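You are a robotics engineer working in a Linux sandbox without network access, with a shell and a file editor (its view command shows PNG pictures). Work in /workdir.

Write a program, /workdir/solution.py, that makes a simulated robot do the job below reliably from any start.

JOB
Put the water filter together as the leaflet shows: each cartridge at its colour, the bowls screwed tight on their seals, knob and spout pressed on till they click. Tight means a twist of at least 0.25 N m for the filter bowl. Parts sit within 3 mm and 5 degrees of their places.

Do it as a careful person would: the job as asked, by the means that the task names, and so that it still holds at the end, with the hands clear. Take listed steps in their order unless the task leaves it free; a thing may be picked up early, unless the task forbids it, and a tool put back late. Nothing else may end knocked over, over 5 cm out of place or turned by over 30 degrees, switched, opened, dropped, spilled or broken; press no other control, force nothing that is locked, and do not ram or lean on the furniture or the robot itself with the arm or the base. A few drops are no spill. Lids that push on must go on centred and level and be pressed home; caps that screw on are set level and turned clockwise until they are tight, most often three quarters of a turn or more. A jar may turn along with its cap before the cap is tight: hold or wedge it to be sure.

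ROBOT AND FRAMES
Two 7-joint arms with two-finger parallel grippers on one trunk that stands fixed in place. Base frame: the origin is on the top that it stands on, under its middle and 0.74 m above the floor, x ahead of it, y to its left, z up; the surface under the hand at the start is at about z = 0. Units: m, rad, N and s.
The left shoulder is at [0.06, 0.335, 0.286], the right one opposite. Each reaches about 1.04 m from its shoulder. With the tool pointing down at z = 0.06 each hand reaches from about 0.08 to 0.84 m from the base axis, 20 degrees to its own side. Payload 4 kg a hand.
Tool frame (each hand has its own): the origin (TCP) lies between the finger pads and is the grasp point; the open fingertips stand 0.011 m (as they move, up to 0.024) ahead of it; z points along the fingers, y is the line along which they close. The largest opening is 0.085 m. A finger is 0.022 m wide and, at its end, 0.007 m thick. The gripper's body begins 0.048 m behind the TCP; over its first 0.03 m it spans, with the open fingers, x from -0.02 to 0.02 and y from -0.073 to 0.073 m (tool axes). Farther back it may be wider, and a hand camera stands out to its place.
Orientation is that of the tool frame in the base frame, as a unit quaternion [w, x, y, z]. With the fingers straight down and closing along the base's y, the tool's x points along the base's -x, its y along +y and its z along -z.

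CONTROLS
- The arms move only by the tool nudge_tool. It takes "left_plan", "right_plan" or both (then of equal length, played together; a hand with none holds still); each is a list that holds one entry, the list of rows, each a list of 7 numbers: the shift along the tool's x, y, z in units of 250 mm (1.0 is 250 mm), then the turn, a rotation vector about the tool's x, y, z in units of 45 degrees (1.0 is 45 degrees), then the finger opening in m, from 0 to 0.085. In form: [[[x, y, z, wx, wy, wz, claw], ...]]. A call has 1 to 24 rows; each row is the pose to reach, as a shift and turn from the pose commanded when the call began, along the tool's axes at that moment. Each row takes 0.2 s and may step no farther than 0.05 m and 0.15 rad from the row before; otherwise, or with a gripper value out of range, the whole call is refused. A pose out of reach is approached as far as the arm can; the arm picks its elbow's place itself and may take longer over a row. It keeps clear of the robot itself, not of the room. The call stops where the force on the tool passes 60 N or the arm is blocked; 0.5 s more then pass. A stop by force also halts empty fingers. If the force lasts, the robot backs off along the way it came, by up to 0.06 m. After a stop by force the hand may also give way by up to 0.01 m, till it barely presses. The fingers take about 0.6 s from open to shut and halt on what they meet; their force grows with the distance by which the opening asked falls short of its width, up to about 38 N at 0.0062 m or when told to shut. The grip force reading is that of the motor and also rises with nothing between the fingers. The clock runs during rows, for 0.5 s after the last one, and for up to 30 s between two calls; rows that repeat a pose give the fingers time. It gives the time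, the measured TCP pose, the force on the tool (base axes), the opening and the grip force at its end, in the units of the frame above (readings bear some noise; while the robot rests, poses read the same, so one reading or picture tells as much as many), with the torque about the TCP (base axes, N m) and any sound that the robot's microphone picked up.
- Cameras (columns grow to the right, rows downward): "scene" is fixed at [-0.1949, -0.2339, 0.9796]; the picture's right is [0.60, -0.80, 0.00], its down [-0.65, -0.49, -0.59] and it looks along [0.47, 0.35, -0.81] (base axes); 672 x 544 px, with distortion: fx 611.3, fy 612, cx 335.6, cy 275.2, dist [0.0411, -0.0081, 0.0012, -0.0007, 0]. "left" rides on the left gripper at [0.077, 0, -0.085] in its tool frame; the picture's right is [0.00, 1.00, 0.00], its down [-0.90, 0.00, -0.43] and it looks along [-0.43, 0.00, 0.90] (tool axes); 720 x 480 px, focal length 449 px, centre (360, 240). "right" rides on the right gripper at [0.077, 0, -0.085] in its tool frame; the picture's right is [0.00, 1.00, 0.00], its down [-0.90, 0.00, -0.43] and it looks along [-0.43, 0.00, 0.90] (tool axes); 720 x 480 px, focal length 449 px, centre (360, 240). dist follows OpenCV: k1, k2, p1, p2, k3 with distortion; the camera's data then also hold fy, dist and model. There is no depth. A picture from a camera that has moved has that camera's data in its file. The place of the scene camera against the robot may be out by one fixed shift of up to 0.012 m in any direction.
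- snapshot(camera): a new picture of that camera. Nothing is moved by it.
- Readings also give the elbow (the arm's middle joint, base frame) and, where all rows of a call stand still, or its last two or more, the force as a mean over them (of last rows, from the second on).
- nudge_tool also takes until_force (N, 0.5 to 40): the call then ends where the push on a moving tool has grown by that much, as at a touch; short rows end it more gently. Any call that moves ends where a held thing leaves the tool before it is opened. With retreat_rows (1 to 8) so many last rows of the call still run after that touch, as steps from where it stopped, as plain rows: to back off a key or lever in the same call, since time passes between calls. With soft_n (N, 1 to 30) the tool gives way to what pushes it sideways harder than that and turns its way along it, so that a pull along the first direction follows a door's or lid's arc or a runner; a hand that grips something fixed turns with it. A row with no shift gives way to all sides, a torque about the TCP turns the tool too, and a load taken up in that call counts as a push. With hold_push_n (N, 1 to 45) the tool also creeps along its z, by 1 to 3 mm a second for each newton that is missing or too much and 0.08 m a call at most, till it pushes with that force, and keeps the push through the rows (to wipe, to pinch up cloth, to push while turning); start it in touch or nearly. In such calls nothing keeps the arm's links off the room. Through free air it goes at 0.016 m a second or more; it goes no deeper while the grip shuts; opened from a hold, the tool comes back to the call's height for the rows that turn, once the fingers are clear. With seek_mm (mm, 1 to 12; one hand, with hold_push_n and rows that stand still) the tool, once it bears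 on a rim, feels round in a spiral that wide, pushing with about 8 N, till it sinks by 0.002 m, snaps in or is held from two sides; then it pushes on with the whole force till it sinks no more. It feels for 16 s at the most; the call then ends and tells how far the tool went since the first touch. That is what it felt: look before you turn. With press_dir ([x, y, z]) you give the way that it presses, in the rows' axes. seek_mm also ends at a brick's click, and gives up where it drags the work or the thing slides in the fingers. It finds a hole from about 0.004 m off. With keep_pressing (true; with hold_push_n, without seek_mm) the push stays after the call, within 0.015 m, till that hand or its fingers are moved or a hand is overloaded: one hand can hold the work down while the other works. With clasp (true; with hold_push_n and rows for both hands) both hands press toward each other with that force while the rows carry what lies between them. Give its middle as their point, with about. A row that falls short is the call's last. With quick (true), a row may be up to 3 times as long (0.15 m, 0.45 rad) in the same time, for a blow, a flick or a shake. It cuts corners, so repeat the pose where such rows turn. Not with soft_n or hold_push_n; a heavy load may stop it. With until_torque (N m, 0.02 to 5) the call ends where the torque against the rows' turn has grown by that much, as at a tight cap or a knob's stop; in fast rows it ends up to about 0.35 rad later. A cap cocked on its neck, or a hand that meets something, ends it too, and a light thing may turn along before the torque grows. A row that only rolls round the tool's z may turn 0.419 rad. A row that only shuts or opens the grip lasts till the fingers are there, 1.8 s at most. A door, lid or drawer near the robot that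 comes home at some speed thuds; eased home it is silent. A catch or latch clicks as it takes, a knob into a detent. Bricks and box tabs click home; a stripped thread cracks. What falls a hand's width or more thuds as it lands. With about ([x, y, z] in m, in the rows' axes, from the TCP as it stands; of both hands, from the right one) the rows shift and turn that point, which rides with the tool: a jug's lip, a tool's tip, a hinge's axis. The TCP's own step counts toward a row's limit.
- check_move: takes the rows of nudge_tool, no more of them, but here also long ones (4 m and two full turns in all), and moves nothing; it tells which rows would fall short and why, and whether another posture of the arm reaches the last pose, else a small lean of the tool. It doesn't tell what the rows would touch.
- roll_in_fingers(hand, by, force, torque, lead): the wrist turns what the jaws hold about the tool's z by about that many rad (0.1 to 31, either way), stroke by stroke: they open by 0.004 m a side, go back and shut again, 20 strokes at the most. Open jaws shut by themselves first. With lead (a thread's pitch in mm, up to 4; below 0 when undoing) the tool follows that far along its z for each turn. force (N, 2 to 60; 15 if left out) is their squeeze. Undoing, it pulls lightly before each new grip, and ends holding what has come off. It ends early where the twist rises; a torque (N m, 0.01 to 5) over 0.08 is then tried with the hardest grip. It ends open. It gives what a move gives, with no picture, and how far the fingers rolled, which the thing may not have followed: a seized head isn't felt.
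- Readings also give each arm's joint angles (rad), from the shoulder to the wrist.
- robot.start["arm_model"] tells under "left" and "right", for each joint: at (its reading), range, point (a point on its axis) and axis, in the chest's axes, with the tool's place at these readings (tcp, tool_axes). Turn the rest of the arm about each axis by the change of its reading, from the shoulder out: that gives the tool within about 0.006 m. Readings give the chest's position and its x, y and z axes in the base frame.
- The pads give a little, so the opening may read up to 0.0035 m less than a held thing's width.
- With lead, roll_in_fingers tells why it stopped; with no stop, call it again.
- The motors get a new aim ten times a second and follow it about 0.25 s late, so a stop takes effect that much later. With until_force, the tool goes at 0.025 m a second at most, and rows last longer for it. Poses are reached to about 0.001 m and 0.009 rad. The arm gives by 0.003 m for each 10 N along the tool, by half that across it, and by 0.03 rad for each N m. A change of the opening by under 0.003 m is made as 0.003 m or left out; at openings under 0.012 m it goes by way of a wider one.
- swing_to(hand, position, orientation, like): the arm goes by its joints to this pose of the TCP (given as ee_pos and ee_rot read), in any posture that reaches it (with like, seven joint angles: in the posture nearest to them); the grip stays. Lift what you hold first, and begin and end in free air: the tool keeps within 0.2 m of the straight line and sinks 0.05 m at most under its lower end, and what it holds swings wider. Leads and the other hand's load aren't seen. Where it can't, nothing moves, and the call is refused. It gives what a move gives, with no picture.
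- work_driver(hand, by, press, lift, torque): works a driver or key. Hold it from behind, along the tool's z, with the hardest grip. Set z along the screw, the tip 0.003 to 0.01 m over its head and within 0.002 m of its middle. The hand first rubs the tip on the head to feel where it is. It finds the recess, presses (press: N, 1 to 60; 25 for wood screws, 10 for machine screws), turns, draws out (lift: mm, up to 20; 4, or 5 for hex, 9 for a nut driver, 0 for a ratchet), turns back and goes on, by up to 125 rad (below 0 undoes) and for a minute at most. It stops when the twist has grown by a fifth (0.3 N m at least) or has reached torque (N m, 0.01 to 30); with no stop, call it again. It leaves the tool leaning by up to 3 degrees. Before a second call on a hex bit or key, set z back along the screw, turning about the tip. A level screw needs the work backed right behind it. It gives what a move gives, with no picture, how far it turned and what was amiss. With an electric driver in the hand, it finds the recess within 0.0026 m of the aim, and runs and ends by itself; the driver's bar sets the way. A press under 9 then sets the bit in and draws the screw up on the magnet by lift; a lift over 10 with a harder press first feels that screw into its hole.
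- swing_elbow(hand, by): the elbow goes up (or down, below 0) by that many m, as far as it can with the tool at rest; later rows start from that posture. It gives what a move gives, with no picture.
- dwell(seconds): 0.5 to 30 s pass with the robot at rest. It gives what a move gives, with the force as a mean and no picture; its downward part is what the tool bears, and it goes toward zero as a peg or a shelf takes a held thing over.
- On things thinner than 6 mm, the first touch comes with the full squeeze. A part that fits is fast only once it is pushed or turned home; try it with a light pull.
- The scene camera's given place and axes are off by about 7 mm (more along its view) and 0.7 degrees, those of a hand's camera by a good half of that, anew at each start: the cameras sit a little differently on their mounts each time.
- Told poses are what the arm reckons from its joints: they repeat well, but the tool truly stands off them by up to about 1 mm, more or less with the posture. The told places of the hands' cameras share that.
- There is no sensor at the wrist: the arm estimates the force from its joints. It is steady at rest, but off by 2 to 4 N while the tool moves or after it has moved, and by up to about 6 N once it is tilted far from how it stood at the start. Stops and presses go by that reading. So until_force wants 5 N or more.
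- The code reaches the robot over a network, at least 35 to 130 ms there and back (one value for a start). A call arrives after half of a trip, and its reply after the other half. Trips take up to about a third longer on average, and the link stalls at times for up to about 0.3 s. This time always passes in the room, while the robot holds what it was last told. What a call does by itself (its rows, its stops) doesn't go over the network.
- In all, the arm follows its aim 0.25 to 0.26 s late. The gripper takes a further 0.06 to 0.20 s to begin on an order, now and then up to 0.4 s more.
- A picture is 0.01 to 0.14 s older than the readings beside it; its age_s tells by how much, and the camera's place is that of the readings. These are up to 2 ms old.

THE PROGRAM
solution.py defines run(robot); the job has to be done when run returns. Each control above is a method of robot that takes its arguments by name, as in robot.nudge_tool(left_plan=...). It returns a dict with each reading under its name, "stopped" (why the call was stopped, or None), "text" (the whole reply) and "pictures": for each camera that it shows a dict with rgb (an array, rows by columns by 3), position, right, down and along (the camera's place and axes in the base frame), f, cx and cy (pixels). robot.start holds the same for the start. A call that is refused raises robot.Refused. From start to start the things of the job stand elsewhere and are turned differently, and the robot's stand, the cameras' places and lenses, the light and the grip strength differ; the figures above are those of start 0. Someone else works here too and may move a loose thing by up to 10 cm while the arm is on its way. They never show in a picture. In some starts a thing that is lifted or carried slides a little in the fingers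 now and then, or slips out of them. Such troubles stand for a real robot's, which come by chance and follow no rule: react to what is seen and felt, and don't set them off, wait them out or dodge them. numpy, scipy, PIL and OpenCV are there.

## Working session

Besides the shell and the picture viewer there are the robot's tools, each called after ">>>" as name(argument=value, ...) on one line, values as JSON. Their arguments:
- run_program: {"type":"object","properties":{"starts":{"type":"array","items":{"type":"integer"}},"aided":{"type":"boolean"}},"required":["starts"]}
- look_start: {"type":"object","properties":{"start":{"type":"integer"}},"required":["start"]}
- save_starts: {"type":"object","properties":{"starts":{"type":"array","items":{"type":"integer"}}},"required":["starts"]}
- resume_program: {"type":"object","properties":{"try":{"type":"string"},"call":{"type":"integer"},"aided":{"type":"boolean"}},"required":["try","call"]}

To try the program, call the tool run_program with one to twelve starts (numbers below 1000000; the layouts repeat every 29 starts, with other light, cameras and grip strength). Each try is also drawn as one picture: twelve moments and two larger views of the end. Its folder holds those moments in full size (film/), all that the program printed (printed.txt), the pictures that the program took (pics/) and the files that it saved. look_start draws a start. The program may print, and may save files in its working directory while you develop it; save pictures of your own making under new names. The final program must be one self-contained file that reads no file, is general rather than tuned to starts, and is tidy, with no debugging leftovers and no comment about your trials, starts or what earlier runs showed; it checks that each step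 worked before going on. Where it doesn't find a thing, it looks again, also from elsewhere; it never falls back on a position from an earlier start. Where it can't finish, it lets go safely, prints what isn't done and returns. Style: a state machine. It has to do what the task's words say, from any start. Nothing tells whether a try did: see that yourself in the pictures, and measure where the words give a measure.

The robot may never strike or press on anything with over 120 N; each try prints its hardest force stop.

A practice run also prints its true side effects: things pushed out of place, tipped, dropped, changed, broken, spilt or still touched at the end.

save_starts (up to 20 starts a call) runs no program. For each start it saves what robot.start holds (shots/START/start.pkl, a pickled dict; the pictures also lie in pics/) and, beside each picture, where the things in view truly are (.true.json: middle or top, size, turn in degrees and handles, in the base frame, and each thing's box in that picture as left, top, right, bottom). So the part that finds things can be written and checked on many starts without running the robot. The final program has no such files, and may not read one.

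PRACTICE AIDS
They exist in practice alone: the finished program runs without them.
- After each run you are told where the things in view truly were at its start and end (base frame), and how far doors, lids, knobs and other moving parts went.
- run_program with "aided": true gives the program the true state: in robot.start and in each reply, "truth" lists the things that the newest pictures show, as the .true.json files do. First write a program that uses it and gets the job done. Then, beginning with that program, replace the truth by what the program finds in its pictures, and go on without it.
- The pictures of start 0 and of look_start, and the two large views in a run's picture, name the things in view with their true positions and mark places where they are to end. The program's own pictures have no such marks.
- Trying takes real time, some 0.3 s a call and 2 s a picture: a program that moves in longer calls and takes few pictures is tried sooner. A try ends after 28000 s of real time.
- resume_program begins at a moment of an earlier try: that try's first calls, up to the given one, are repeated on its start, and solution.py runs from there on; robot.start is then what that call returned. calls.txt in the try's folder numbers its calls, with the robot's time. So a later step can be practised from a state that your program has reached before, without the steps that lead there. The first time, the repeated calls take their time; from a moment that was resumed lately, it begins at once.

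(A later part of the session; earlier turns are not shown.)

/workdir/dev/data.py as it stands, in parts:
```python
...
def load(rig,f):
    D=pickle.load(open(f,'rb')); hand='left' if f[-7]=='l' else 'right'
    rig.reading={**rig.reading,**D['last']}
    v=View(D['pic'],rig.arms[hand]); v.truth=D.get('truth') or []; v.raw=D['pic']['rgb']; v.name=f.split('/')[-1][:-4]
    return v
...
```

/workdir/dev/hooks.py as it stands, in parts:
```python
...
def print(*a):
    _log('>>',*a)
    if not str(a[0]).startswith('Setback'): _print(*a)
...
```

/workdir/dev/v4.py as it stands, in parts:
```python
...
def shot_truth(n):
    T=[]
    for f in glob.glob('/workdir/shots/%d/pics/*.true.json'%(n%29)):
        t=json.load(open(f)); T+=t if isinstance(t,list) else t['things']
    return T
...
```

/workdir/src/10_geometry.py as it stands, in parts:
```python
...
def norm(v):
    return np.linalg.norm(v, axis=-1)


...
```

```bash
cd /workdir && cat dev/kin.py dev/data.py dev/s2.py dev/c6.py dev/c9.py dev/v4.py; ls; ls tries | tail -30; du -sh tries; df -h . | tail -1
```

```text
# kinematic stand-in for the robot: planning checks only
from data import *
import json
class Kin:
    class Refused(Exception): pass
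    def __init__(s,i):
        s.start=pickle.load(open(f'/workdir/shots/{i}/start.pkl','rb')); s.r={k:v for k,v in s.start.items() if k!='pictures'}; s.r['stopped']=None; s.r['text']=''
        s.ch={h:Chain(s.start['arm_model'][h],pose(s.start['chest position'],np.array(s.start['chest axes']).T)) for h in HANDS}
        for h in HANDS: s.put(h,np.array(s.r[h+'_joint angles']))
        s.start=dict(s.r)
    def put(s,h,q):
        T=s.ch[h].forward(q[None])[0][0]; s.r[h+'_joint angles']=q; s.r[h+'_ee_pos']=origin(T); s.r[h+'_ee_rot']=np.roll(Rotation.from_matrix(T[:3,:3]).as_quat(),1)
    def go(s,k,move):
        h='left' if 'left_plan' in k else 'right'; rows=np.array(k[h+'_plan'][0]); q=s.r[h+'_joint angles']; T=s.ch[h].forward(q[None])[0][0]
        P=T@pose(rows[:,:3]*.25,turn(rows[:,3:6]*np.pi/4)); Q,short=s.ch[h].follow(q,P[None]); bad=short.max()>.003 or (np.minimum(Q-s.ch[h].low,s.ch[h].high-Q).min()<0)
        if move:
            d,a=apart(np.concatenate([T[None],P[:-1]]),P)
            if len(rows)>24 or d.max()>.0501 or a.max()>.1501: raise s.Refused('rows %d %.3f %.3f'%(len(rows),d.max(),a.max()))
            s.put(h,Q[0,-1]); s.r[h+'_grip_width']=max(rows[-1,6],s.width if rows[-1,6]<s.width else 0); s.r['clock']+=.2*len(rows)+.6
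        return {**s.r,'text':('out of reach' if move else 'fall short') if bad else ''}
    width=0
    def nudge_tool(s,**k):
        r=s.go(k,True)
        if 'hold_push_n' in k: r['heard']='snap'
        return r
    def check_move(s,**k): return {'text':s.go(k,False)['text']}
    def roll_in_fingers(s,**k): return {**s.r,'stopped':'twist'}
    def swing_to(s,hand,position,orientation,like):
        q=np.array(like)[None]; G=pose(position,Rotation.from_quat(np.roll(orientation,-1)).as_matrix())[None]
        for _ in range(4): q,_e=s.ch[hand].step(q,G,.004)
        s.r['clock']+=.6+2.9*np.abs(q[0]-s.r[hand+'_joint angles']).max(); s.put(hand,q[0]); s.swings+=1; return dict(s.r)
    swings=0
import sys,glob,pickle,os,time; sys.path.insert(0,'/workdir/dev')
from fake import lib,Fake
from montage import montage
m=lib(); globals().update({k:v for k,v in m.__dict__.items() if not k.startswith('__')})
def rig_of(start):
    class R: 
        class Refused(Exception): pass
    r=R(); r.start=start; return Rig(r)
def rig_for(d):
    n=int(d.rstrip('/').split('start')[-1]); f=d+'/start.pkl'
    return rig_of(pickle.load(open(f if os.path.exists(f) else '/workdir/shots/%d/start.pkl'%(n%29),'rb')))
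def load(rig,f):
    D=pickle.load(open(f,'rb')); hand='left' if f[-7]=='l' else 'right'
    rig.reading={**rig.reading,**D['last']}
    v=View(D['pic'],rig.arms[hand]); v.truth=D.get('truth') or []; v.raw=D['pic']['rgb']; v.name=f.split('/')[-1][:-4]
    return v
def bgr(v): return cv2.cvtColor(v.raw,cv2.COLOR_RGB2BGR)
def layers(v,solids=()):
    L=v.layers; im=np.zeros(v.raw.shape,np.float32)
    for k,c in (('red',(0,0,255)),('green',(0,255,0)),('blue',(255,0,0)),('grey',(130,130,130))): im+=L[k][...,None]*np.array(c,np.float32)
    c=v.clear(solids); im[c==0]=im[c==0]*.5+np.array([70,0,70]); return np.clip(im,0,255).astype(np.uint8)
def dots(im,uv,col=(255,0,255),sc=1):
    for u in np.reshape(uv,(-1,2)):
        if np.all(np.abs(u)<5000): cv2.circle(im,(int(round((u[0]+.5)*sc-.5)),int(round((u[1]+.5)*sc-.5))),0 if sc==1 else 1,col,-1)
    return im
def run_views(d,which=None):
    """views of a logged try, with the final lenses"""
    d=glob.glob('/workdir/runs/'+d+'*')[0]; r=rig_for(d); M=pickle.load(open(d+'/meta.pkl','rb'))
    files=sorted([f for f in glob.glob(d+'/pics/*.png') if not os.path.basename(f).startswith('000_')],key=lambda f:int(os.path.basename(f).split('_')[0]))
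    assert len(files)>=len(M),(len(files),len(M))
    for x in M: r.arms[x['hand']].lens=x['lens']
    for i,(x,f) in enumerate(zip(M,files)):
        if which is None or (which(x) if callable(which) else i in which):
            r.reading={**r.reading,**x['last']}; rgb=cv2.cvtColor(cv2.imread(f),cv2.COLOR_BGR2RGB)
            v=View({**x['pic'],'rgb':rgb},r.arms[x['hand']]); v.raw=rgb; v.truth=x['truth']; v.meta=x; v.name='%s#%d'%(d.split('/')[-1],i); v.index=i
            yield v
from shape import *
k=BOWL
def er(f,t):
    T=truth_frame(k,t); d=(carry(f,k.middle)-t['centre'])*1000; return d,np.degrees(np.arccos(np.clip(axis(f)@axis(T),-1,1)))
R=[]
for d in ['031_start%d'%n for n in (145,146,147,149,151,153,154,156)]+['030_start116','030_start119']:
    prev=None
    for v in run_views(d,lambda x:x['step'] and 'bowl' in x['step'] and x['state']=='examine'):
        if prev is None or prev.index!=v.index-1: prev=v; continue
        vs=[prev,v]; prev=None; t=nearest_truth(v,k)
        fs=[f for n,f,s in v.meta['parts'] if n=='bowl' and f is not None]
        if not t or not fs: continue
        f0=min(fs,key=lambda f:norm(carry(f,k.middle)-t['centre'])); out=[]
        for f in (f0,turned_over(k,f0)):
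            st=[(k.outline,'grey',.006),(k.details,None,.008),(k.details,None,.003),(k.details,None,.001)]
            f,q=fit_about(vs,st,f,pose(carry(f,k.middle)),[.006,.006,.001,.02,.02,.2]); out.append((*er(f,t),q))
        out.sort(key=lambda o:o[1]); R.append([*out[0][0],out[0][1],out[0][2],out[1][2]])
        if out[0][2]<out[1][2]+.12 or norm(out[0][0])>2.5: print(v.name,np.round(R[-1],2))
R=np.array(R); print(len(R),R.mean(0).round(2),R.std(0).round(2))
from c3 import *
ims=[]
for a in sys.argv[1:]:
    d,ii=a.split(':')
    for v in run_views(d,[int(i) for i in ii.split(',')]):
        im=bgr(v); cv2.putText(im,v.name[-8:]+' '+v.meta['state'],(3,18),0,.6,(0,255,255),2); ims.append(im)
montage(ims,3 if len(ims)>4 else 2,0.7 if len(ims)>4 else 1,'/workdir/view/m.png')
from e1 import *
ims=[]
for a in sys.argv[1:]:
    d,ii=a.split(':')
    for v in run_views(d,[int(i) for i in ii.split(',')]):
        k=part_of(v)
        f=v.tool@inverse(v.meta['grasp']) if v.meta['state']=='lower' else min([f for n,f,s in v.meta['parts'] if n==k.name and f is not None and not s],key=lambda f:norm(carry(f,k.middle)-origin(v.tool)))
        ims.append(crop(v,k,f,2 if v.meta['state']!='lower' else 1.5 and 2,(500,620)))
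montage(ims,3,1 if len(ims)<4 else .85,'/workdir/view/m.png')
from data import *
import json
def shot_truth(n):
    T=[]
    for f in glob.glob('/workdir/shots/%d/pics/*.true.json'%(n%29)):
        t=json.load(open(f)); T+=t if isinstance(t,list) else t['things']
    return T
if __name__=='__main__':
  for d in sorted(glob.glob('/workdir/runs/025_*'+(sys.argv[1] if sys.argv[1:] else ''))):
    shown=[]
    n=int(d.split('start')[1]); r=rig_for(d); vs=[load(r,f) for f in sorted(glob.glob(d+'/s[012]_*.pkl'))]
    T={(t['name'],tuple(t['centre'])):t for t in shot_truth(n)+sum([v.truth for v in vs],[])}.values()
    v4=[v for v in vs if v.name[1]!='1']
    t0=time.time(); H=find_head(v4); t1=time.time()
    if H is None: print(n,'NO HEAD'); continue
    for h in HANDS: Hh,q=fit([v for v in vs if v.arm.name==h],HEAD_STAGES,H,FLAT_PLAY,calibrate=True)
    H=Hh
    Lf=find_leaflet(v4,H); t2=time.time(); lt=[t for t in T if t['name']=='leaflet']
    out='%d head %s q%.2f %s'%(n,origin(H).round(3)[:2],q,[int(round(c[0]/.088)) for c in (neck_colours(v4,H) or {}).values()])
    if lt and Lf is not None: out+=' leaf rel %s err %s %.1f'%(carry(inverse(H),lt[0]['centre']).round(2)[:2],((origin(Lf)-lt[0]['centre'])*1000).round()[:2],np.degrees(wrap(heading(axis(Lf,0))-np.radians(lt[0]['yaw']))))
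    else: out+=' leaf %s'%(Lf is not None)
    S=head_solids(H)+(leaflet_solids(Lf) if Lf is not None else [])
    for k in [SEAL,*CARTRIDGES.values(),BOWL,KNOB]:
        F=find_parts(v4,k,S); tt=[t for t in T if k.name in t['name']]
        out+=' |%s'%k.name[:5]
        for q,f in F:
            shown.append((k,f,q))
            e=min(norm(carry(f,k.middle)-t['centre']) for t in tt); out+=' %.2f:%.0f'%(q,e*1000)
        if k is SEAL:
            B=find_board(v4,[f for _,f in F]); bt=[t for t in T if 'board' in t['name']]
            if bt: out+=' board %.0f %.0f'%(norm(carry(B,[.032,0,.016])-bt[0]['centre'])*1000,np.degrees(wrap(heading(axis(B,0))-np.radians(bt[0]['yaw']))))
    print(out,'t %.1f %.1f %.1f'%(t1-t0,t2-t1,time.time()-t2),flush=True)
    if sys.argv[1:]:
        ims=[]
        for v in v4:
            im=layers(v,S)
            for k,f,q in shown:
                _,px,nn,l=trace(v,k.outline,f[None]); dots(im,px[l>0],(0,255,255)); cv2.putText(im,'%s %.2f'%(k.name[:2],q),tuple(np.clip(px[0,0],-999,9999).astype(int).tolist()),0,.45,(255,255,0),1)
            ims.append(im)
        montage(ims,2,1,'/workdir/view/m.png')
dev
pics
runs
shots
solution.py
src
start0
view
/dev/vda        252G  3.0G   79G   4% /ls: cannot access 'tries': No such file or directory
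du: cannot access 'tries': No such file or directory
```

```bash
cd /workdir && cat dev/fake.py dev/t6.py dev/shape.py dev/e1.py dev/e2.py; ls runs | awk -F_ '{print $1}' | uniq -c | tail -12; ls runs | grep ^025 | tr '\n' ' '
```

```text
import pickle,sys,glob,time
def lib(parts=None):
    ns={'__name__':'lib'}
    import types
    m=types.ModuleType('lib'); sys.modules['lib']=m
    for f in sorted(glob.glob('/workdir/src/[0-9]*.py')):
        exec(compile(open(f).read(),f,'exec'),m.__dict__)
    return m
class Fake:
    class Refused(Exception): pass
    def __init__(s,i): s.start=pickle.load(open(f'/workdir/shots/{i}/start.pkl','rb'))
import sys,json,glob; sys.path.insert(0,'dev')
from fake import *; m=lib(); globals().update({k:v for k,v in vars(m).items() if not k.startswith('__')})
def camera_pose(eye,target,up):
    along=unit(np.array(target,float)-eye); right=unit(np.cross(along,up)); 
    return pose(eye,np.stack([right,np.cross(along,right),along],-1))@inverse(pose(CAMERA_PLACE,CAMERA_AXES))
for i in range(29):
    T={}
    for f in glob.glob(f'shots/{i}/pics/*.true.json'):
        j=json.load(open(f)); 
        for t in (j if isinstance(j,list) else j.get('things',j)): T[(t['name'],tuple(t['centre']))]=t
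    g=lambda n:[t for t in T.values() if n in t['name']]
    rig=Rig(Fake(i)); out=[]
    for a in rig.arms.values():
        s=1 if a.name=='left' else -1; q=a.joints; st=a.tool
        for e,t in [((.6,s*.22,.6),(.7,s*.2,0)),((.36,s*.08,.58),(.28,0,0)),((.36,s*.33,.62),(.3,s*.36,0))]:
            G=camera_pose(e,t,[1,0,0]); r=next(a.routes(st,q,G,[]),None)
            out.append('%.2f'%a.chain.room(r[1]) if r else 'NO')
            if r: q=r[1]; st=G
    b=g('board'); l=g('leaflet'); sp=g('spout')
    print(i,'B',b and (b[0]['centre'][:2],b[0]['yaw']),'L',l and (l[0]['centre'][:2],l[0]['yaw']),'S',sp and b and (sp[0]['yaw']-b[0]['yaw'])%360,out)
from c3 import *
def truth_frame(k,t):
    if k is BOWL:
        R=spin(np.radians(t['yaw']-90))@lean(np.radians(t['tilt'])); return pose(t['centre'],R)@pose(-k.middle)
def nearest_truth(v,k):
    tt=[t for t in v.truth if k.name in t['name']]
    if not tt: return None
    return min(tt,key=lambda t:norm(v.project(np.array([t['centre']]))[0]-[360,190]))
def shape_fit(items,make,p0,reaches=(.0015,.001,.0008,.0008),play=(.002,)*3+(.03,)*3,pplay=.002):
    """items: [view,clear,frame,pivot]"""
    p=np.array(p0,float); play=np.array(play); S=[np.zeros(6) for _ in items]
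    for reach in reaches:
        A=np.eye(len(p))/pplay**2; b=-(p-p0)/pplay**2; keep=[]; shares=[]
        O=make(p); Op=[make(p+1e-5*e) for e in np.eye(len(p))]
        for o in Op:
            for a,b_ in zip(o,O):
                if isinstance(a,Turned): a.walls=b_.walls
        for it,s in zip(items,S):
            v,cl,f0,piv=it; fr=lambda s:moved(f0@piv,s*play)@inverse(piv); f=fr(s)
            span=max(reach*v.focal/norm(origin(f)-origin(v.camera)),2.0)
            pts,px,nn,l=(x[0] for x in trace(v,O,f[None])); shown=(l>.05)&(sample(cl,px)>.99)
            Q=Sighting(v,cl,None,O,f,reach); off,hit=Q.strongest(); P,N,w,span=Q.points,Q.normals,Q.weights,Q.span; found=Q.pixels+off[:,None]*N
            res=lambda f,P:np.sum((v.project(carry(f,P))-found)*N,axis=1)
            r=res(f,P); J=np.column_stack([res(fr(s+1e-3*e),P)-r for e in np.eye(6)])/1e-3
            K=np.column_stack([res(f,trace(v,o,f[None])[0][0][shown])-r for o in Op])/1e-5
            t=w*hit/((span/4)**2+r**2); H=J.T*t@J+np.eye(6); g=-(J.T@(t*r)+s); C=J.T*t@K; Hi=np.linalg.inv(H)
            A+=K.T*t@K-C.T@Hi@C; b+=-K.T@(t*r)-C.T@Hi@g; keep.append((Hi,g,C)); shares.append(np.sum(w*hit*(abs(r)<1))/max(w.sum(),1e-9))
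        d=np.linalg.solve(A,b); p=p+d
        for s,(Hi,g,C) in zip(S,keep): s+=Hi@(g-C@d)
        print((p*1000).round(2),'share %.2f'%np.mean(shares),flush=True)
    return p,[moved(it[2]@it[3],s*play)@inverse(it[3]) for it,s in zip(items,S)]
# errors of the fits at pick and in the hand
from c3 import *
RUNS=['031_start%d'%n for n in range(145,157)]+['030_start116','030_start119','030_start117','030_start118','030_start121','030_start122']
def err(v,k,f):
    c=carry(f,[.0285,0,.0755] if k is SPOUT else k.middle); tt=[t for t in v.truth if k.name in t['name']]
    if not tt: return None
    t=min(tt,key=lambda t:norm(c-t['centre'])); T=t['tilt']; a=np.degrees(slant(f))
    return np.append((c-t['centre'])*1000,min(abs(a-T),abs(180-a-T)))
def stats(name,R):
    R=np.array(R); d=norm(R[:,:3]); print('%-22s n %d  |d| med %.1f p90 %.1f max %.1f  tilt med %.1f max %.1f'%(name,len(R),np.median(d),np.percentile(d,90),d.max(),np.median(R[:,3]),R[:,3].max()))
if __name__=='__main__':
  want=sys.argv[1]; S={}
  for d in RUNS:
    last=-9
    for v in run_views(d,lambda x:x['step'] and want in x['step'] and x['state'] in sys.argv[2:]):
        k=part_of(v); st=v.meta['state']; first=v.index!=last+1 or st!=lst; last=v.index; lst=st
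        if st=='lower':
            if not first: continue
            f0=v.tool@inverse(v.meta['grasp']); f=fit_in_hand(v,k,f0); q=0
        else:
            f0=min([f for n,f,s in v.meta['parts'] if n==k.name and f is not None and not s],key=lambda f:norm(carry(f,k.middle)-origin(v.tool)))
            f,q=refit([v],k,f0,.004,resting=True)
        e0,e=err(v,k,f0),err(v,k,f)
        if e is None or norm(e0[:3])>30: continue
        S.setdefault(st+' before',[]).append(e0); S.setdefault(st+' after',[]).append(e)
        if norm(e[:3])>2.6 or e[3]>3 or st=='pick' and q<.5: print(v.name[4:],k.name[:5],st,'%.2f'%q,e0.round(1),e.round(1))
  for n,R in S.items(): stats(n,R)
from c3 import *
from v4 import shot_truth
R={}
for d in ['031_start%d'%n for n in range(145,157)]+['030_start116','030_start119','030_start118','030_start122']:
    vs=list(run_views(d,range(7))); M=pickle.load(open('/workdir/runs/%s/meta.pkl'%d,'rb')); x=M[min(len(M)-1,16)]
    S=head_solids(x['heads']['left'])+leaflet_solids(x['leaflet'])
    T={(t['name'],tuple(np.round(t['centre'],2))):t for t in shot_truth(int(d[9:]))+sum([v.truth for v in vs],[])}.values()
    for k in [CARTRIDGES['white'],CARTRIDGES['black'],BOWL]:
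        tt=[t for t in T if k.name in t['name']]; best={}
        for v in vs:
            for g in itertools.islice(guesses(v,k,(0.,),S),8):
                c=[refit(vs,k,f,.008,S,resting=True) for f in ([g,turned_over(k,g)] if k is BOWL else [g])]
                f,q=max(c,key=lambda c:c[1]); L=likeness(vs,k,f,S); e=[norm(carry(f,k.middle)-t['centre']) for t in tt]
                key=int(np.argmin(e)) if min(e)<.012 else 'near' if min(e)<.06 else 'far'
                if key not in best or L+q>sum(best[key][:2]): best[key]=(L,q,min(e),(carry(f,k.middle)*1000).round().tolist(),round(np.degrees(slant(f))))
        for i,t in enumerate(tt):
            b=best.get(i,(0,0,0)); R.setdefault((k.name,'true'),[]).append((round(b[0],2),round(b[1],2),d[9:],t['tilt']))
        for key in ('near','far'):
            if key in best: R.setdefault((k.name,key),[]).append((round(best[key][0],2),round(best[key][1],2),d[9:],*best[key][3:]))
for key,r in R.items():
    r.sort(key=lambda r:r[0]+r[1],reverse=key[1]!='true'); print(key,len(r),' '.join(str(x).replace(' ','').replace("'",'').replace('np.float64','') for x in r[:7 if key[1]=='true' else 4]))
      1 020
      1 021
      1 022
      1 023
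      1 024
     12 025
      2 026
      1 027
      2 028
      2 029
      6 030
     12 031
025_start102 025_start103 025_start106 025_start107 025_start110 025_start111 025_start114 025_start115 025_start88 025_start90 025_start93 025_start97 
```

```bash
cd /workdir/dev && cat c3.py && cat > q1.py <<'E'
from v4 import *
for n in range(29):
    T={(t['name'],tuple(np.round(t['centre'],2))):t for t in shot_truth(n)}
    for d in glob.glob('/workdir/runs/025_*')+glob.glob('/workdir/runs/031_*'):
        if int(d.split('start')[1])%29==n:
            if '025' in d: tr=sum([pickle.load(open(f,'rb')).get('truth') or [] for f in glob.glob(d+'/s[012]_*.pkl')],[])
            else: tr=sum([x['truth'] for x in pickle.load(open(d+'/meta.pkl','rb'))[:7]],[])
            for t in tr: T[(t['name'],tuple(np.round(t['centre'],2)))]=t
    names=[k[0] for k in T]
    print(n,len(T),{w:sum(w in x for x in names) for w in ('seal','cartridge','bowl','knob','spout','board','head','leaflet')}, [(t['centre'][:2],t['yaw']) for t in T.values() if 'head' in t['name']][:1],sorted(set(x for x in names if not any(w in x for w in ('seal','cartridge','bowl','knob','spout','board','head','leaflet')))))
print([t for t in T.values()][:3])
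E
python q1.py
```

```text
from data import *
KINDS={k.name:k for k in [SEAL,*CARTRIDGES.values(),BOWL,KNOB,SPOUT]}
def crop(v,k,f,sc=3,size=(320,320),outl=None):
    im=cv2.resize(bgr(v),None,fx=sc,fy=sc,interpolation=cv2.INTER_CUBIC)
    _,px,nn,l=trace(v,outl or k.details,f[None]); dots(im,px[l>0],(255,0,255),sc)
    c=(np.median(px[l>0],axis=0)*sc).astype(int); w,h=size; c=np.clip(c,[w//2,h//2],[720*sc-w//2,480*sc-h//2])
    out=im[c[1]-h//2:c[1]+h//2,c[0]-w//2:c[0]+w//2].copy(); cv2.putText(out,v.name[-8:],(3,14),0,.5,(0,255,255),1); return out
def part_of(v):
    k=[k for k in KINDS.values() if v.meta['step'].startswith(k.name)][0]; return k
if __name__=='__main__':
    ims=[]
    for v in run_views('028_start116',[56,57,58,59,60,61]):
        k=part_of(v)
        f=v.tool@inverse(v.meta['grasp']) if v.meta['state']=='lower' else [f for n,f,s in v.meta['parts'] if n==k.name][0]
        if v.meta['state']!='lower': f,q=refit([v],k,f,.004,resting=True); print(q)
        ims.append(crop(v,k,f,3 if v.meta['state']!='lower' else 2,(480,480)))
    montage(ims,3,1,'/workdir/view/m.png')
0 13 {'seal': 3, 'cartridge': 3, 'bowl': 3, 'knob': 1, 'spout': 1, 'board': 1, 'head': 0, 'leaflet': 1} [] []
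1 13 {'seal': 3, 'cartridge': 3, 'bowl': 3, 'knob': 1, 'spout': 1, 'board': 1, 'head': 0, 'leaflet': 1} [] []
2 13 {'seal': 3, 'cartridge': 3, 'bowl': 3, 'knob': 1, 'spout': 1, 'board': 1, 'head': 0, 'leaflet': 1} [] []
3 14 {'seal': 3, 'cartridge': 3, 'bowl': 4, 'knob': 1, 'spout': 1, 'board': 1, 'head': 0, 'leaflet': 1} [] []
4 13 {'seal': 3, 'cartridge': 3, 'bowl': 3, 'knob': 1, 'spout': 1, 'board': 1, 'head': 0, 'leaflet': 1} [] []
5 13 {'seal': 3, 'cartridge': 3, 'bowl': 3, 'knob': 1, 'spout': 1, 'board': 1, 'head': 0, 'leaflet': 1} [] []
6 14 {'seal': 3, 'cartridge': 3, 'bowl': 3, 'knob': 1, 'spout': 1, 'board': 1, 'head': 0, 'leaflet': 2} [] []
7 14 {'seal': 3, 'cartridge': 3, 'bowl': 4, 'knob': 1, 'spout': 1, 'board': 1, 'head': 0, 'leaflet': 1} [] []
8 13 {'seal': 3, 'cartridge': 3, 'bowl': 3, 'knob': 1, 'spout': 1, 'board': 1, 'head': 0, 'leaflet': 1} [] []
9 13 {'seal': 3, 'cartridge': 3, 'bowl': 3, 'knob': 1, 'spout': 1, 'board': 1, 'head': 0, 'leaflet': 1} [] []
10 13 {'seal': 3, 'cartridge': 3, 'bowl': 3, 'knob': 1, 'spout': 1, 'board': 1, 'head': 0, 'leaflet': 1} [] []
11 13 {'seal': 3, 'cartridge': 3, 'bowl': 3, 'knob': 1, 'spout': 1, 'board': 1, 'head': 0, 'leaflet': 1} [] []
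12 13 {'seal': 3, 'cartridge': 3, 'bowl': 3, 'knob': 1, 'spout': 1, 'board': 1, 'head': 0, 'leaflet': 1} [] []
13 13 {'seal': 3, 'cartridge': 3, 'bowl': 3, 'knob': 1, 'spout': 1, 'board': 1, 'head': 0, 'leaflet': 1} [] []
14 13 {'seal': 3, 'cartridge': 3, 'bowl': 3, 'knob': 1, 'spout': 1, 'board': 1, 'head': 0, 'leaflet': 1} [] []
15 13 {'seal': 3, 'cartridge': 3, 'bowl': 3, 'knob': 1, 'spout': 1, 'board': 1, 'head': 0, 'leaflet': 1} [] []
16 13 {'seal': 3, 'cartridge': 3, 'bowl': 3, 'knob': 1, 'spout': 1, 'board': 1, 'head': 0, 'leaflet': 1} [] []
17 13 {'seal': 3, 'cartridge': 3, 'bowl': 3, 'knob': 1, 'spout': 1, 'board': 1, 'head': 0, 'leaflet': 1} [] []
18 12 {'seal': 2, 'cartridge': 3, 'bowl': 3, 'knob': 1, 'spout': 1, 'board': 1, 'head': 0, 'leaflet': 1} [] []
19 12 {'seal': 3, 'cartridge': 3, 'bowl': 3, 'knob': 1, 'spout': 1, 'board': 0, 'head': 0, 'leaflet': 1} [] []
20 13 {'seal': 3, 'cartridge': 3, 'bowl': 3, 'knob': 1, 'spout': 1, 'board': 1, 'head': 0, 'leaflet': 1} [] []
21 13 {'seal': 3, 'cartridge': 3, 'bowl': 3, 'knob': 1, 'spout': 1, 'board': 1, 'head': 0, 'leaflet': 1} [] []
22 13 {'seal': 3, 'cartridge': 3, 'bowl': 3, 'knob': 1, 'spout': 1, 'board': 1, 'head': 0, 'leaflet': 1} [] []
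23 13 {'seal': 3, 'cartridge': 3, 'bowl': 3, 'knob': 1, 'spout': 1, 'board': 1, 'head': 0, 'leaflet': 1} [] []
24 13 {'seal': 3, 'cartridge': 3, 'bowl': 3, 'knob': 1, 'spout': 1, 'board': 1, 'head': 0, 'leaflet': 1} [] []
25 13 {'seal': 3, 'cartridge': 3, 'bowl': 3, 'knob': 1, 'spout': 1, 'board': 1, 'head': 0, 'leaflet': 1} [] []
26 13 {'seal': 3, 'cartridge': 3, 'bowl': 3, 'knob': 1, 'spout': 1, 'board': 1, 'head': 0, 'leaflet': 1} [] []
27 13 {'seal': 3, 'cartridge': 3, 'bowl': 3, 'knob': 1, 'spout': 1, 'board': 1, 'head': 0, 'leaflet': 1} [] []
28 14 {'seal': 3, 'cartridge': 3, 'bowl': 3, 'knob': 1, 'spout': 2, 'board': 1, 'head': 0, 'leaflet': 1} [] []
[{'name': 'rubber seal', 'centre': [0.186, 0.251, 0.023], 'size': [0.059, 0.058, 0.005], 'yaw': -76.0, 'tilt': 0, 'foot_top_z': [0.02, 0.025]}, {'name': 'white cartridge', 'centre': [0.385, 0.346, 0.052], 'size': [0.036, 0.034, 0.104], 'yaw': 29.0, 'tilt': 0, 'foot_top_z': [0.0, 0.104]}, {'name': 'rubber seal', 'centre': [0.206, 0.173, 0.023], 'size': [0.059, 0.058, 0.005], 'yaw': -76.0, 'tilt': 0, 'foot_top_z': [0.02, 0.025]}]
```

```bash
cd /workdir/dev && cat > q1.py <<'E'
from v4 import *
for n in range(29):
    T={(t['name'],tuple(np.round(t['centre'],2))):t for t in shot_truth(n)}.values()
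    g=lambda w:[t for t in T if w in t['name']]
    f=lambda t:'(%d,%d y%d t%d)'%(t['centre'][0]*100,t['centre'][1]*100,t['yaw'],t['tilt'])
    print(n,'B',*map(f,g('board')),'L',*map(f,g('leaflet')[:1]),'S',*map(f,g('spout')[:1]),'K',*map(f,g('knob')),'C',*[t['tilt'] for t in g('cartridge')],'Bo',*[t['tilt'] for t in g('bowl')])
print(set(t['name'] for t in T))
E
python q1.py; cat /workdir/runs/025_start103/printed.txt | head -5; ls /workdir/runs/025_start103; cat /workdir/start0/pics/000_scene.json | head -30
```

```text
0 B (24,20 y-87 t0) L (62,27 y-97 t0) S (25,5 y3 t2) K (12,5 y103 t0) C 0 0 0 Bo 90 90 90
1 B (24,9 y-100 t0) L (63,22 y-98 t0) S (21,-6 y-10 t2) K (11,-10 y-70 t0) C 0 0 0 Bo 90 90 90
2 B (21,17 y-99 t0) L (64,19 y-83 t0) S (19,2 y-9 t2) K (20,-9 y-5 t0) C 0 0 0 Bo 90 90 90
3 B (28,16 y-94 t0) L (65,23 y-87 t0) S (27,1 y-4 t2) K (19,8 y166 t0) C 0 0 0 Bo 90 0 90
4 B (26,10 y-87 t0) L (60,6 y-97 t0) S (27,-4 y3 t2) K (30,-20 y106 t0) C 0 0 0 Bo 90 90 90
5 B (26,17 y-95 t0) L (66,7 y-88 t0) S (24,2 y-5 t2) K (28,-7 y-175 t0) C 0 0 0 Bo 90 90 90
6 B (20,17 y-85 t0) L (56,17 y-78 t0) S (21,2 y5 t2) K (9,1 y119 t0) C 0 0 0 Bo 90 90 90
7 B (23,15 y-73 t0) L (62,12 y-79 t0) S (27,0 y17 t2) K (18,-6 y-82 t0) C 0 0 0 Bo 90 90 90
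8 B (22,15 y-85 t0) L (59,13 y-78 t0) S (23,0 y5 t2) K (28,-4 y-3 t0) C 0 0 0 Bo 90 90 90
9 B (25,16 y-90 t0) L (64,10 y-86 t0) S (25,1 y0 t2) K (25,-14 y-50 t0) C 0 0 0 Bo 90 90 90
10 B L (59,13 y-90 t0) S (17,14 y-12 t2) K (12,6 y-144 t0) C 0 0 0 Bo 90 90 90
11 B (20,18 y-90 t0) L (57,7 y-95 t0) S (20,3 y0 t2) K (25,-4 y-63 t0) C 0 0 0 Bo 90 90 90
12 B (24,19 y-101 t0) L (65,-1 y-91 t0) S (21,4 y-11 t2) K (20,-13 y-31 t0) C 0 0 0 Bo 90 90 90
13 B (22,18 y-89 t0) L (62,16 y-92 t0) S (22,2 y1 t2) K (18,-8 y13 t0) C 0 0 0 Bo 90 90 90
14 B (25,20 y-111 t0) L (60,19 y-95 t0) S (19,6 y-21 t2) K (23,-2 y180 t0) C 0 0 0 Bo 90 90 90
15 B (21,22 y-75 t0) L (64,22 y-85 t0) S (25,8 y15 t2) K (15,3 y-166 t0) C 0 0 0 Bo 90 90 90
16 B (51,-13 y1 t0) L (52,31 y3 t0) S (66,-13 y91 t2) K (74,-14 y157 t0) C 0 0 0 Bo 90 90 90
17 B (23,12 y-89 t0) L (53,2 y-98 t0) S (23,-3 y1 t2) K (18,-8 y156 t0) C 0 0 0 Bo 90 90 90
18 B (20,20 y-97 t0) L (61,12 y-91 t0) S (18,4 y-7 t2) K (9,5 y7 t0) C 0 0 0 Bo 90 90 90
19 B L (52,4 y-84 t0) S (17,-13 y-2 t2) K C 0 0 0 Bo 90 90 90
20 B (61,7 y-177 t0) L (48,-30 y179 t0) S (46,6 y-87 t2) K (47,18 y-60 t0) C 0 0 0 Bo 90 90 90
21 B (22,16 y-86 t0) L (62,15 y-93 t0) S (23,1 y4 t2) K (30,-6 y-167 t0) C 0 0 0 Bo 90 90 90
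22 B (24,20 y-80 t0) L (62,11 y-92 t0) S (27,5 y10 t2) K (24,-13 y-159 t0) C 0 0 0 Bo 90 90 90
23 B (17,9 y-74 t0) L (58,11 y-97 t0) S (21,-5 y16 t2) K (24,-15 y142 t0) C 0 0 0 Bo 90 90 90
24 B (22,0 y-82 t0) L (62,-9 y-93 t0) S (25,-15 y8 t2) K C 0 0 0 Bo 90 91 90
25 B (26,17 y-86 t0) L (63,11 y-89 t0) S (27,2 y4 t2) K (31,-15 y55 t0) C 0 0 0 Bo 90 90 90
26 B (23,10 y-99 t0) L (61,12 y-99 t0) S (21,-4 y-9 t2) K (33,-8 y140 t0) C 0 0 0 Bo 90 90 90
27 B (23,12 y-106 t0) L (63,15 y-91 t0) S (19,-2 y-16 t2) K (20,-11 y39 t0) C 0 0 0 Bo 0 90 90
28 B (21,14 y-76 t0) L (65,16 y-94 t0) S (25,0 y14 t2) K (29,-7 y-3 t0) C 0 0 0 Bo 90 90 90
{'white cartridge', 'black cartridge', 'parts board', 'green cartridge', 'tap knob', 'rubber seal', 'spout', 'filter bowl', 'leaflet'}
calls.txt
film
film.png
pics
printed.txt
s0_l00.pkl
s0_r00.pkl
s1_l00.pkl
s1_r00.pkl
s2_l00.pkl
s2_r00.pkl
solution.py
start.pkl
{"position": [-0.1949, -0.2339, 0.9796], "right": [0.6038, -0.7971, 0.0], "down": [-0.6459, -0.4893, -0.586], "along": [0.4671, 0.3538, -0.8103], "f": 611.3, "cx": 335.6, "cy": 275.2, "fy": 612.0, "dist": [0.0411, -0.0081, 0.0012, -0.0007, 0], "model": "radial", "age_s": 0.046}
```

```bash
cd /workdir/runs && for n in 145 146 147 149 154 156; do echo == $n; awk '/examine \[spout\]/{p=1} p' 031_start$n/log.txt | grep -v "swing\|^ *[0-9.]* bring\|plan #" | cut -c1-150 | head -42; done
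```

```text
== 145
1088.3 examine [spout] #82
1093.0    refit 2 share 0.66 moved 4.2 err [0.8, -2.8, -6.0] tilt 4/2 yawerr 2
1093.0    err [0.8, -2.8, -6.0] tilt 4/2 yawerr 2
1093.0 plan  #84
1093.0    left hold [8.0, 0.0, 128.0] tilt -0 on head cpu 0.2
1093.0 pick  #84
1096.0    refit 1 share 0.78 moved 1.7 err [1.3, -3.2, -6.0] tilt 4/2 yawerr 0
1101.6    feel short 0.5 z 133.4
1104.1    width 0.0079 39.6
1107.5 lower  #85
1107.5    hand: expected err [-3.0, -1.8, -5.7] tilt 0/2 yawerr 2 fitted err [-4.4, -1.4, -5.4] tilt 0/2 yawerr 2
1111.0    feel short 14.0 z 163.7
1112.6   push 12 z 163.6 [-3.8, 3.2, 11.0]  
1114.1   push 18 z 163.6 [-5.9, 4.6, 17.4]  
1115.7   push 24 z 163.5 [-7.9, 5.9, 25.2]  
1117.3   push 30 z 163.3 [-9.5, 7.1, 29.0]  
1118.8   push 37 z 152.1 [-4.2, 3.6, 24.1]  
1120.4   push 45 z 133.8 [-9.6, 9.0, 42.2] snap 
1122.9 check  #86
1125.0    sits share 0.77 moved 1.2 1.2 home err [0.3, -0.0, -1.6] tilt 0/0 yawerr -0
1125.0 finish  #87
1129.6 >> The water filter is put together.
== 146
1007.1 examine [spout] #71
1018.4    refit 2 share 0.57 moved 1.9 err [-0.0, -2.7, -3.8] tilt 3/2 yawerr 1
1018.4    err [-0.0, -2.7, -3.8] tilt 3/2 yawerr 1
1018.4 plan  #73
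1018.4    left hold [8.0, 0.0, 128.0] tilt -0 on head cpu 0.2
1018.4 pick  #73
1032.1    refit 1 share 0.91 moved 1.5 err [0.2, -1.3, -3.8] tilt 3/2 yawerr 0
1038.8    feel short 1.6 z 137.2
1041.4    width 0.008 63.0
1044.4 lower  #74
1044.4    hand: expected err [-0.6, -0.8, -3.2] tilt 0/1 yawerr 0 fitted err [-2.5, -0.5, -2.5] tilt 1/1 yawerr 0
1049.4    feel short 27.3 z 178.7
1051.9    hand: expected err [-2.0, -0.4, -4.1] tilt 0/1 yawerr 1 fitted err [-1.4, -0.0, -0.2] tilt 1/1 yawerr 1
1056.6    feel short 30.2 z 178.1
1059.2    hand: expected err [-1.2, -1.0, -0.3] tilt 0/1 yawerr 1 fitted err [-1.5, -0.5, -1.2] tilt 1/1 yawerr 1
1064.8    feel short 13.1 z 162.1
1066.5   push 12 z 161.9 [-2.5, 0.5, 10.8]  
1068.1   push 18 z 161.9 [-4.1, 1.4, 18.2]  
1069.8   push 24 z 161.8 [-4.6, 2.8, 24.8]  
1071.4   push 30 z 160.5 [-9.1, 6.8, 29.2] snap 
1074.2 check  #77
1077.3    sits share 0.71 moved 1.3 1.1 home err [0.0, -1.0, -1.9] tilt 0/0 yawerr 1
1077.3 finish  #78
1083.2 >> The water filter is put together.
== 147
1144.1 examine [spout] #88
1153.8    refit 2 share 0.76 moved 3.3 err [0.0, -1.4, -2.0] tilt 2/2 yawerr -1
1153.8    err [0.0, -1.4, -2.0] tilt 2/2 yawerr -1
1153.8 plan  #90
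1153.8    left hold [8.0, 0.0, 128.0] tilt -0 on head cpu 0.2
1153.8 pick  #90
1155.9    refit 1 share 0.84 moved 1.3 err [0.1, -2.8, -2.0] tilt 2/2 yawerr 0
1161.4    feel short 0.3 z 137.3
1163.9    width 0.008 31.8
1167.5 lower  #91
1167.5    hand: expected err [-1.1, 2.0, -2.7] tilt 0/3 yawerr -5 fitted err [-4.3, 1.0, -4.8] tilt 1/3 yawerr -5
1172.3    feel short 27.1 z 179.5
1175.4    hand: expected err [-3.5, 0.3, -6.5] tilt 0/3 yawerr -1 fitted err [-4.8, -0.7, -5.6] tilt 1/3 yawerr -1
1180.1    feel short 15.0 z 166.7
1181.6   push 12 z 166.7 [-2.8, 4.8, 11.1]  
1183.2   push 18 z 166.3 [-4.2, 5.9, 16.6]  
1184.7   push 24 z 166.2 [-6.1, 7.1, 23.8]  
1186.3   push 30 z 166.0 [-9.1, 8.1, 29.6]  
1187.8   push 37 z 153.9 [-3.6, 5.3, 25.2]  
1189.3   push 45 z 133.6 [-6.7, 9.5, 36.1] snap 
1192.1 check  #93
1194.0    sits share 0.77 moved 1.0 1.2 home err [-0.4, -1.2, -2.2] tilt 0/0 yawerr -0
1194.0 finish  #94
1199.3 >> The water filter is put together.
== 149
1123.3 examine [spout] #93
1129.7    refit 2 share 0.84 moved 2.4 err [0.9, -0.7, -1.5] tilt 1/2 yawerr -1
1129.7    err [0.9, -0.7, -1.5] tilt 1/2 yawerr -1
1129.7 plan  #95
1129.7    right hold [8.0, 0.0, 128.0] tilt -0 on head cpu 0.2
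1129.7 pick  #95
1132.6    refit 1 share 0.87 moved 0.4 err [1.3, -0.9, -1.5] tilt 1/2 yawerr -1
1137.8    feel short 0.5 z 137.5
1140.7    width 0.008 65.2
1144.9 lower  #96
1144.9    hand: expected err [-0.7, 0.4, -1.6] tilt 0/0 yawerr 0 fitted err [-1.0, -0.2, 0.0] tilt 1/0 yawerr 0
1150.3    feel short 14.1 z 163.1
1152.0   push 12 z 162.9 [-3.0, -2.8, 10.7]  
1153.6   push 18 z 162.8 [-4.1, -3.4, 16.8]  
1155.3   push 24 z 161.6 [-9.1, -4.4, 23.9] snap 
1158.8 check  #97
1160.9    sits share 0.77 moved 0.9 0.6 home err [0.3, 0.2, -1.3] tilt 0/0 yawerr 0
1160.9 finish  #98
1168.1 >> The water filter is put together.
== 154
1075.6 examine [spout] #77
1081.7    refit 2 share 0.77 moved 2.5 err [0.1, -0.7, -4.3] tilt 2/2 yawerr 3
1081.7    err [0.1, -0.7, -4.3] tilt 2/2 yawerr 3
1081.7 plan  #79
1081.7    left hold [8.0, 0.0, 128.0] tilt -0 on head cpu 0.2
1081.7 pick  #79
1085.2    refit 1 share 0.77 moved 1.2 err [0.7, -1.3, -4.3] tilt 2/2 yawerr 2
1091.3    feel short 0.9 z 134.6
1094.0    width 0.008 38.1
1097.5 lower  #80
1097.5    hand: expected err [-1.6, -2.5, -3.8] tilt 0/1 yawerr 3 fitted err [-6.2, -1.8, -6.4] tilt 1/1 yawerr 3
1102.6    feel short 12.6 z 164.6
1104.3   push 12 z 164.4 [-2.5, 0.8, 11.2]  
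1106.0   push 18 z 164.2 [-4.4, 2.2, 16.7]  
1107.7   push 24 z 164.1 [-5.7, 3.6, 22.9]  
1109.4   push 30 z 163.9 [-7.6, 5.1, 29.7]  
1111.0   push 37 z 163.6 [-10.0, 7.4, 36.3]  
1112.7   push 45 z 141.4 [-3.0, 3.3, 25.9]  
1114.3   push 45 z 131.0 [-9.5, 9.0, 43.0] snap 
1117.1 check  #81
1119.5    sits share 0.77 moved 1.6 1.5 home err [-1.0, 0.0, -1.8] tilt 0/0 yawerr -0
1119.5 finish  #82
1124.8 >> The water filter is put together.
== 156
1118.0 examine [spout] #82
1122.4    refit 2 share 0.66 moved 5.6 err [-2.5, -0.1, -5.7] tilt 3/2 yawerr 0
1122.4    err [-2.5, -0.1, -5.7] tilt 3/2 yawerr 0
1122.4 plan  #84
1122.4    right hold [8.0, 0.0, 128.0] tilt -0 on head cpu 0.2
1122.4 pick  #84
1125.5    refit 1 share 0.52 moved 2.1 err [-1.3, -0.5, -5.7] tilt 3/2 yawerr -1
1129.6    feel short 1.1 z 132.9
1132.2    width 0.0081 36.7
1135.6 lower  #85
1135.6    hand: expected err [-1.4, -0.1, 14.5] tilt 1/5 yawerr -0 fitted err [2.8, 0.5, 10.1] tilt 6/5 yawerr -0
1138.2    feel short 43.7 z 196.9
1140.7    hand: expected err [4.1, 0.8, 9.7] tilt 0/1 yawerr 0 fitted err [1.1, 1.1, 6.2] tilt 3/1 yawerr 0
1144.8    feel short 41.1 z 196.6
1147.5    hand: expected err [1.6, 0.1, 6.3] tilt 0/4 yawerr -0 fitted err [-0.8, 0.5, 4.2] tilt 3/4 yawerr -0
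1150.1    feel short 40.3 z 196.0
1152.5 >> Setback in lower: the spout does not go down into its place.
1152.5 recover  #88
1156.8    feel short 20.9 z 140.2
1160.4 search  #88
1162.4    lost []
1162.4 examine [spout] #89
1169.1    refit 2 share 0.62 moved 1.6 err [-1.6, 1.6, -3.1] tilt 89/93 yawerr 180
1169.1    err [-1.6, 1.6, -3.1] tilt 89/93 yawerr 180
1169.1 plan  #91
1169.1    right hold [-0.0, 20.0, 85.0] tilt -45 on head cpu 0.2
1169.1 pick  #91
1172.0    refit 1 share 0.48 moved 1.3 err [-0.7, 2.4, -3.1] tilt 89/93 yawerr 180
1177.7    feel short 1.2 z 25.8
1180.5    width 0.0081 36.7
1185.2 lower  #92
1185.2    hand: expected err [-0.6, 2.1, 1.0] tilt 0/4 yawerr -4 fitted err [-1.6, 7.8, -2.5] tilt 3/4 yawerr -4
1188.1    feel short 31.2 z 141.0
1190.7    hand: expected err [-3.1, 7.9, -2.1] tilt 0/1 yawerr -4 fitted err [-3.0, 6.6, 0.4] tilt 4/1 yawerr -4
1194.2    feel short 21.9 z 127.5
1196.6 examine [spout] #94
1202.0    refit 2 share 0.70 moved 2.2 err [-2.6, 6.3, -3.4] tilt 2/1 yawerr -10
1202.0    err [-2.6, 6.3, -3.4] tilt 2/1 yawerr -10
1202.0 plan  #96
1202.0    right hold [8.0, 0.0, 128.0] tilt -0 on head cpu 0.2
1202.0 pick  #96
1204.9    refit 1 share 0.61 moved 1.4 err [-0.7, 4.7, -3.4] tilt 2/1 yawerr -7
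```

```bash
cd /workdir/dev && python c6.py 031_start156:1,82,83,89 031_start148:2,4
```

```text
(no output)
```

View /workdir/view/m.png

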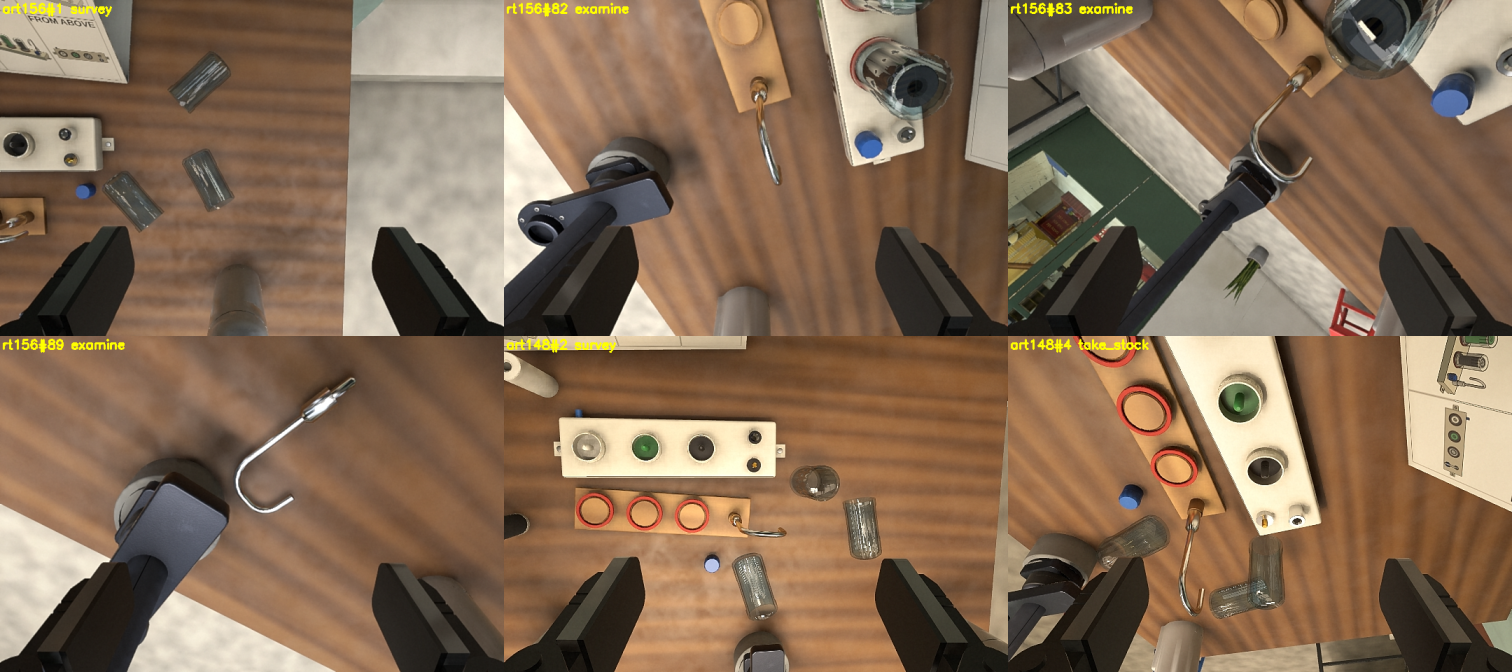

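```bash
cd /workdir/dev && cat > q2.py <<'E'
import glob,pickle,numpy as np,sys
for d in sorted(sum([glob.glob('/workdir/runs/%s*'%a) for a in sys.argv[1:]],[])):
    try: M=pickle.load(open(d+'/meta.pkl','rb'))
    except Exception: continue
    known={}; out=[]
    for i,x in enumerate(M):
        for t in x['truth']:
            n=t['name']; c=np.array(t['centre']); L=known.setdefault(n,[])
            cap=3 if n in('rubber seal','filter bowl') else 1
            if any(np.linalg.norm(c-p)<.004 for p,_ in L): continue
            if len(L)<cap: L.append((c,t)); continue
            mine=x['step'] and n.split()[-1] in x['step'] and n.split()[0] in x['step']+'rubber filter tap'
            p,pt=min(L,key=lambda p:np.linalg.norm(c-p[0])); L.append((c,t))
            if abs(c[2]-p[2])<.003 and (c[2]<.03 or 'cart' in n and c[2]<.054 or n in('parts board','leaflet') or 'spout' in n and c[2]<.09) and 'seal' not in n or 'seal' in n and c[2]<.024:
                out.append('%s#%d %s %s %dmm %ddeg'%(n.split()[-1],i,x['state'],'own' if mine else 'OTHER',np.linalg.norm(c-p)*1000,(t['yaw']-pt['yaw']+180)%360-180))
    print(d[-12:],out)
E
python q2.py 028 029 030 031
```

```text
028_start116 ['seal#16 examine own 6mm 1deg', 'seal#19 lower own 10mm 1deg', 'seal#19 lower own 10mm 1deg', 'spout#19 lower OTHER 9mm 1deg', 'board#19 lower OTHER 10mm 1deg', 'seal#24 examine own 9mm 0deg', 'seal#32 examine own 10mm 0deg', 'seal#38 examine own 4mm -9deg', 'spout#38 examine OTHER 6mm 1deg', 'cartridge#64 search own 19mm -22deg']
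028_start117 ['seal#16 examine own 8mm 1deg', 'seal#24 examine own 11mm 1deg', 'seal#32 examine own 11mm -1deg']
029_start116 []
029_start117 []
030_start116 ['bowl#32 pick own 96mm -166deg', 'seal#59 lower OTHER 44mm -6deg', 'seal#59 lower OTHER 39mm -3deg', 'seal#59 lower OTHER 8mm 9deg', 'board#59 lower OTHER 40mm -4deg']
030_start117 []
030_start118 []
030_start119 []
030_start121 []
030_start122 ['seal#23 search OTHER 64mm 17deg', 'seal#23 search OTHER 80mm -1deg', 'seal#23 search OTHER 79mm 0deg']
031_start145 ['seal#23 examine own 8mm 0deg', 'seal#31 examine own 8mm 0deg', 'seal#39 examine own 8mm 0deg']
031_start146 ['seal#18 examine own 9mm 0deg', 'seal#26 examine own 13mm 0deg', 'seal#34 examine own 9mm 1deg']
031_start147 ['seal#24 examine own 11mm 0deg', 'seal#32 examine own 10mm 0deg', 'seal#40 examine own 11mm 0deg', 'bowl#64 search own 607mm 0deg', 'board#91 lower OTHER 54mm 16deg']
031_start148 []
031_start149 ['seal#18 examine own 10mm 0deg', 'seal#21 search own 52mm -153deg', 'seal#31 examine own 7mm 17deg', 'spout#34 lower OTHER 5mm -2deg', 'seal#39 examine own 10mm 0deg', 'cartridge#58 search own 135mm 55deg', 'cartridge#70 search own 172mm 72deg']
031_start150 ['seal#25 examine own 10mm 0deg', 'seal#33 examine own 11mm 0deg']
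031_start151 ['seal#18 examine own 11mm 0deg', 'seal#26 examine own 12mm 0deg', 'seal#36 examine own 10mm 0deg', 'bowl#70 search own 102mm 116deg']
031_start152 ['seal#26 examine own 8mm 0deg']
031_start153 ['seal#18 examine own 12mm 1deg', 'seal#26 examine own 11mm 1deg', 'seal#34 examine own 11mm 0deg']
031_start154 ['seal#20 examine own 9mm -1deg', 'seal#28 examine own 10mm 1deg', 'seal#36 examine own 9mm 0deg']
031_start155 []
031_start156 ['seal#25 examine own 9mm 0deg', 'seal#33 examine own 11mm 0deg', 'seal#41 examine own 12mm -1deg', 'cartridge#59 search own 212mm -3deg']
```

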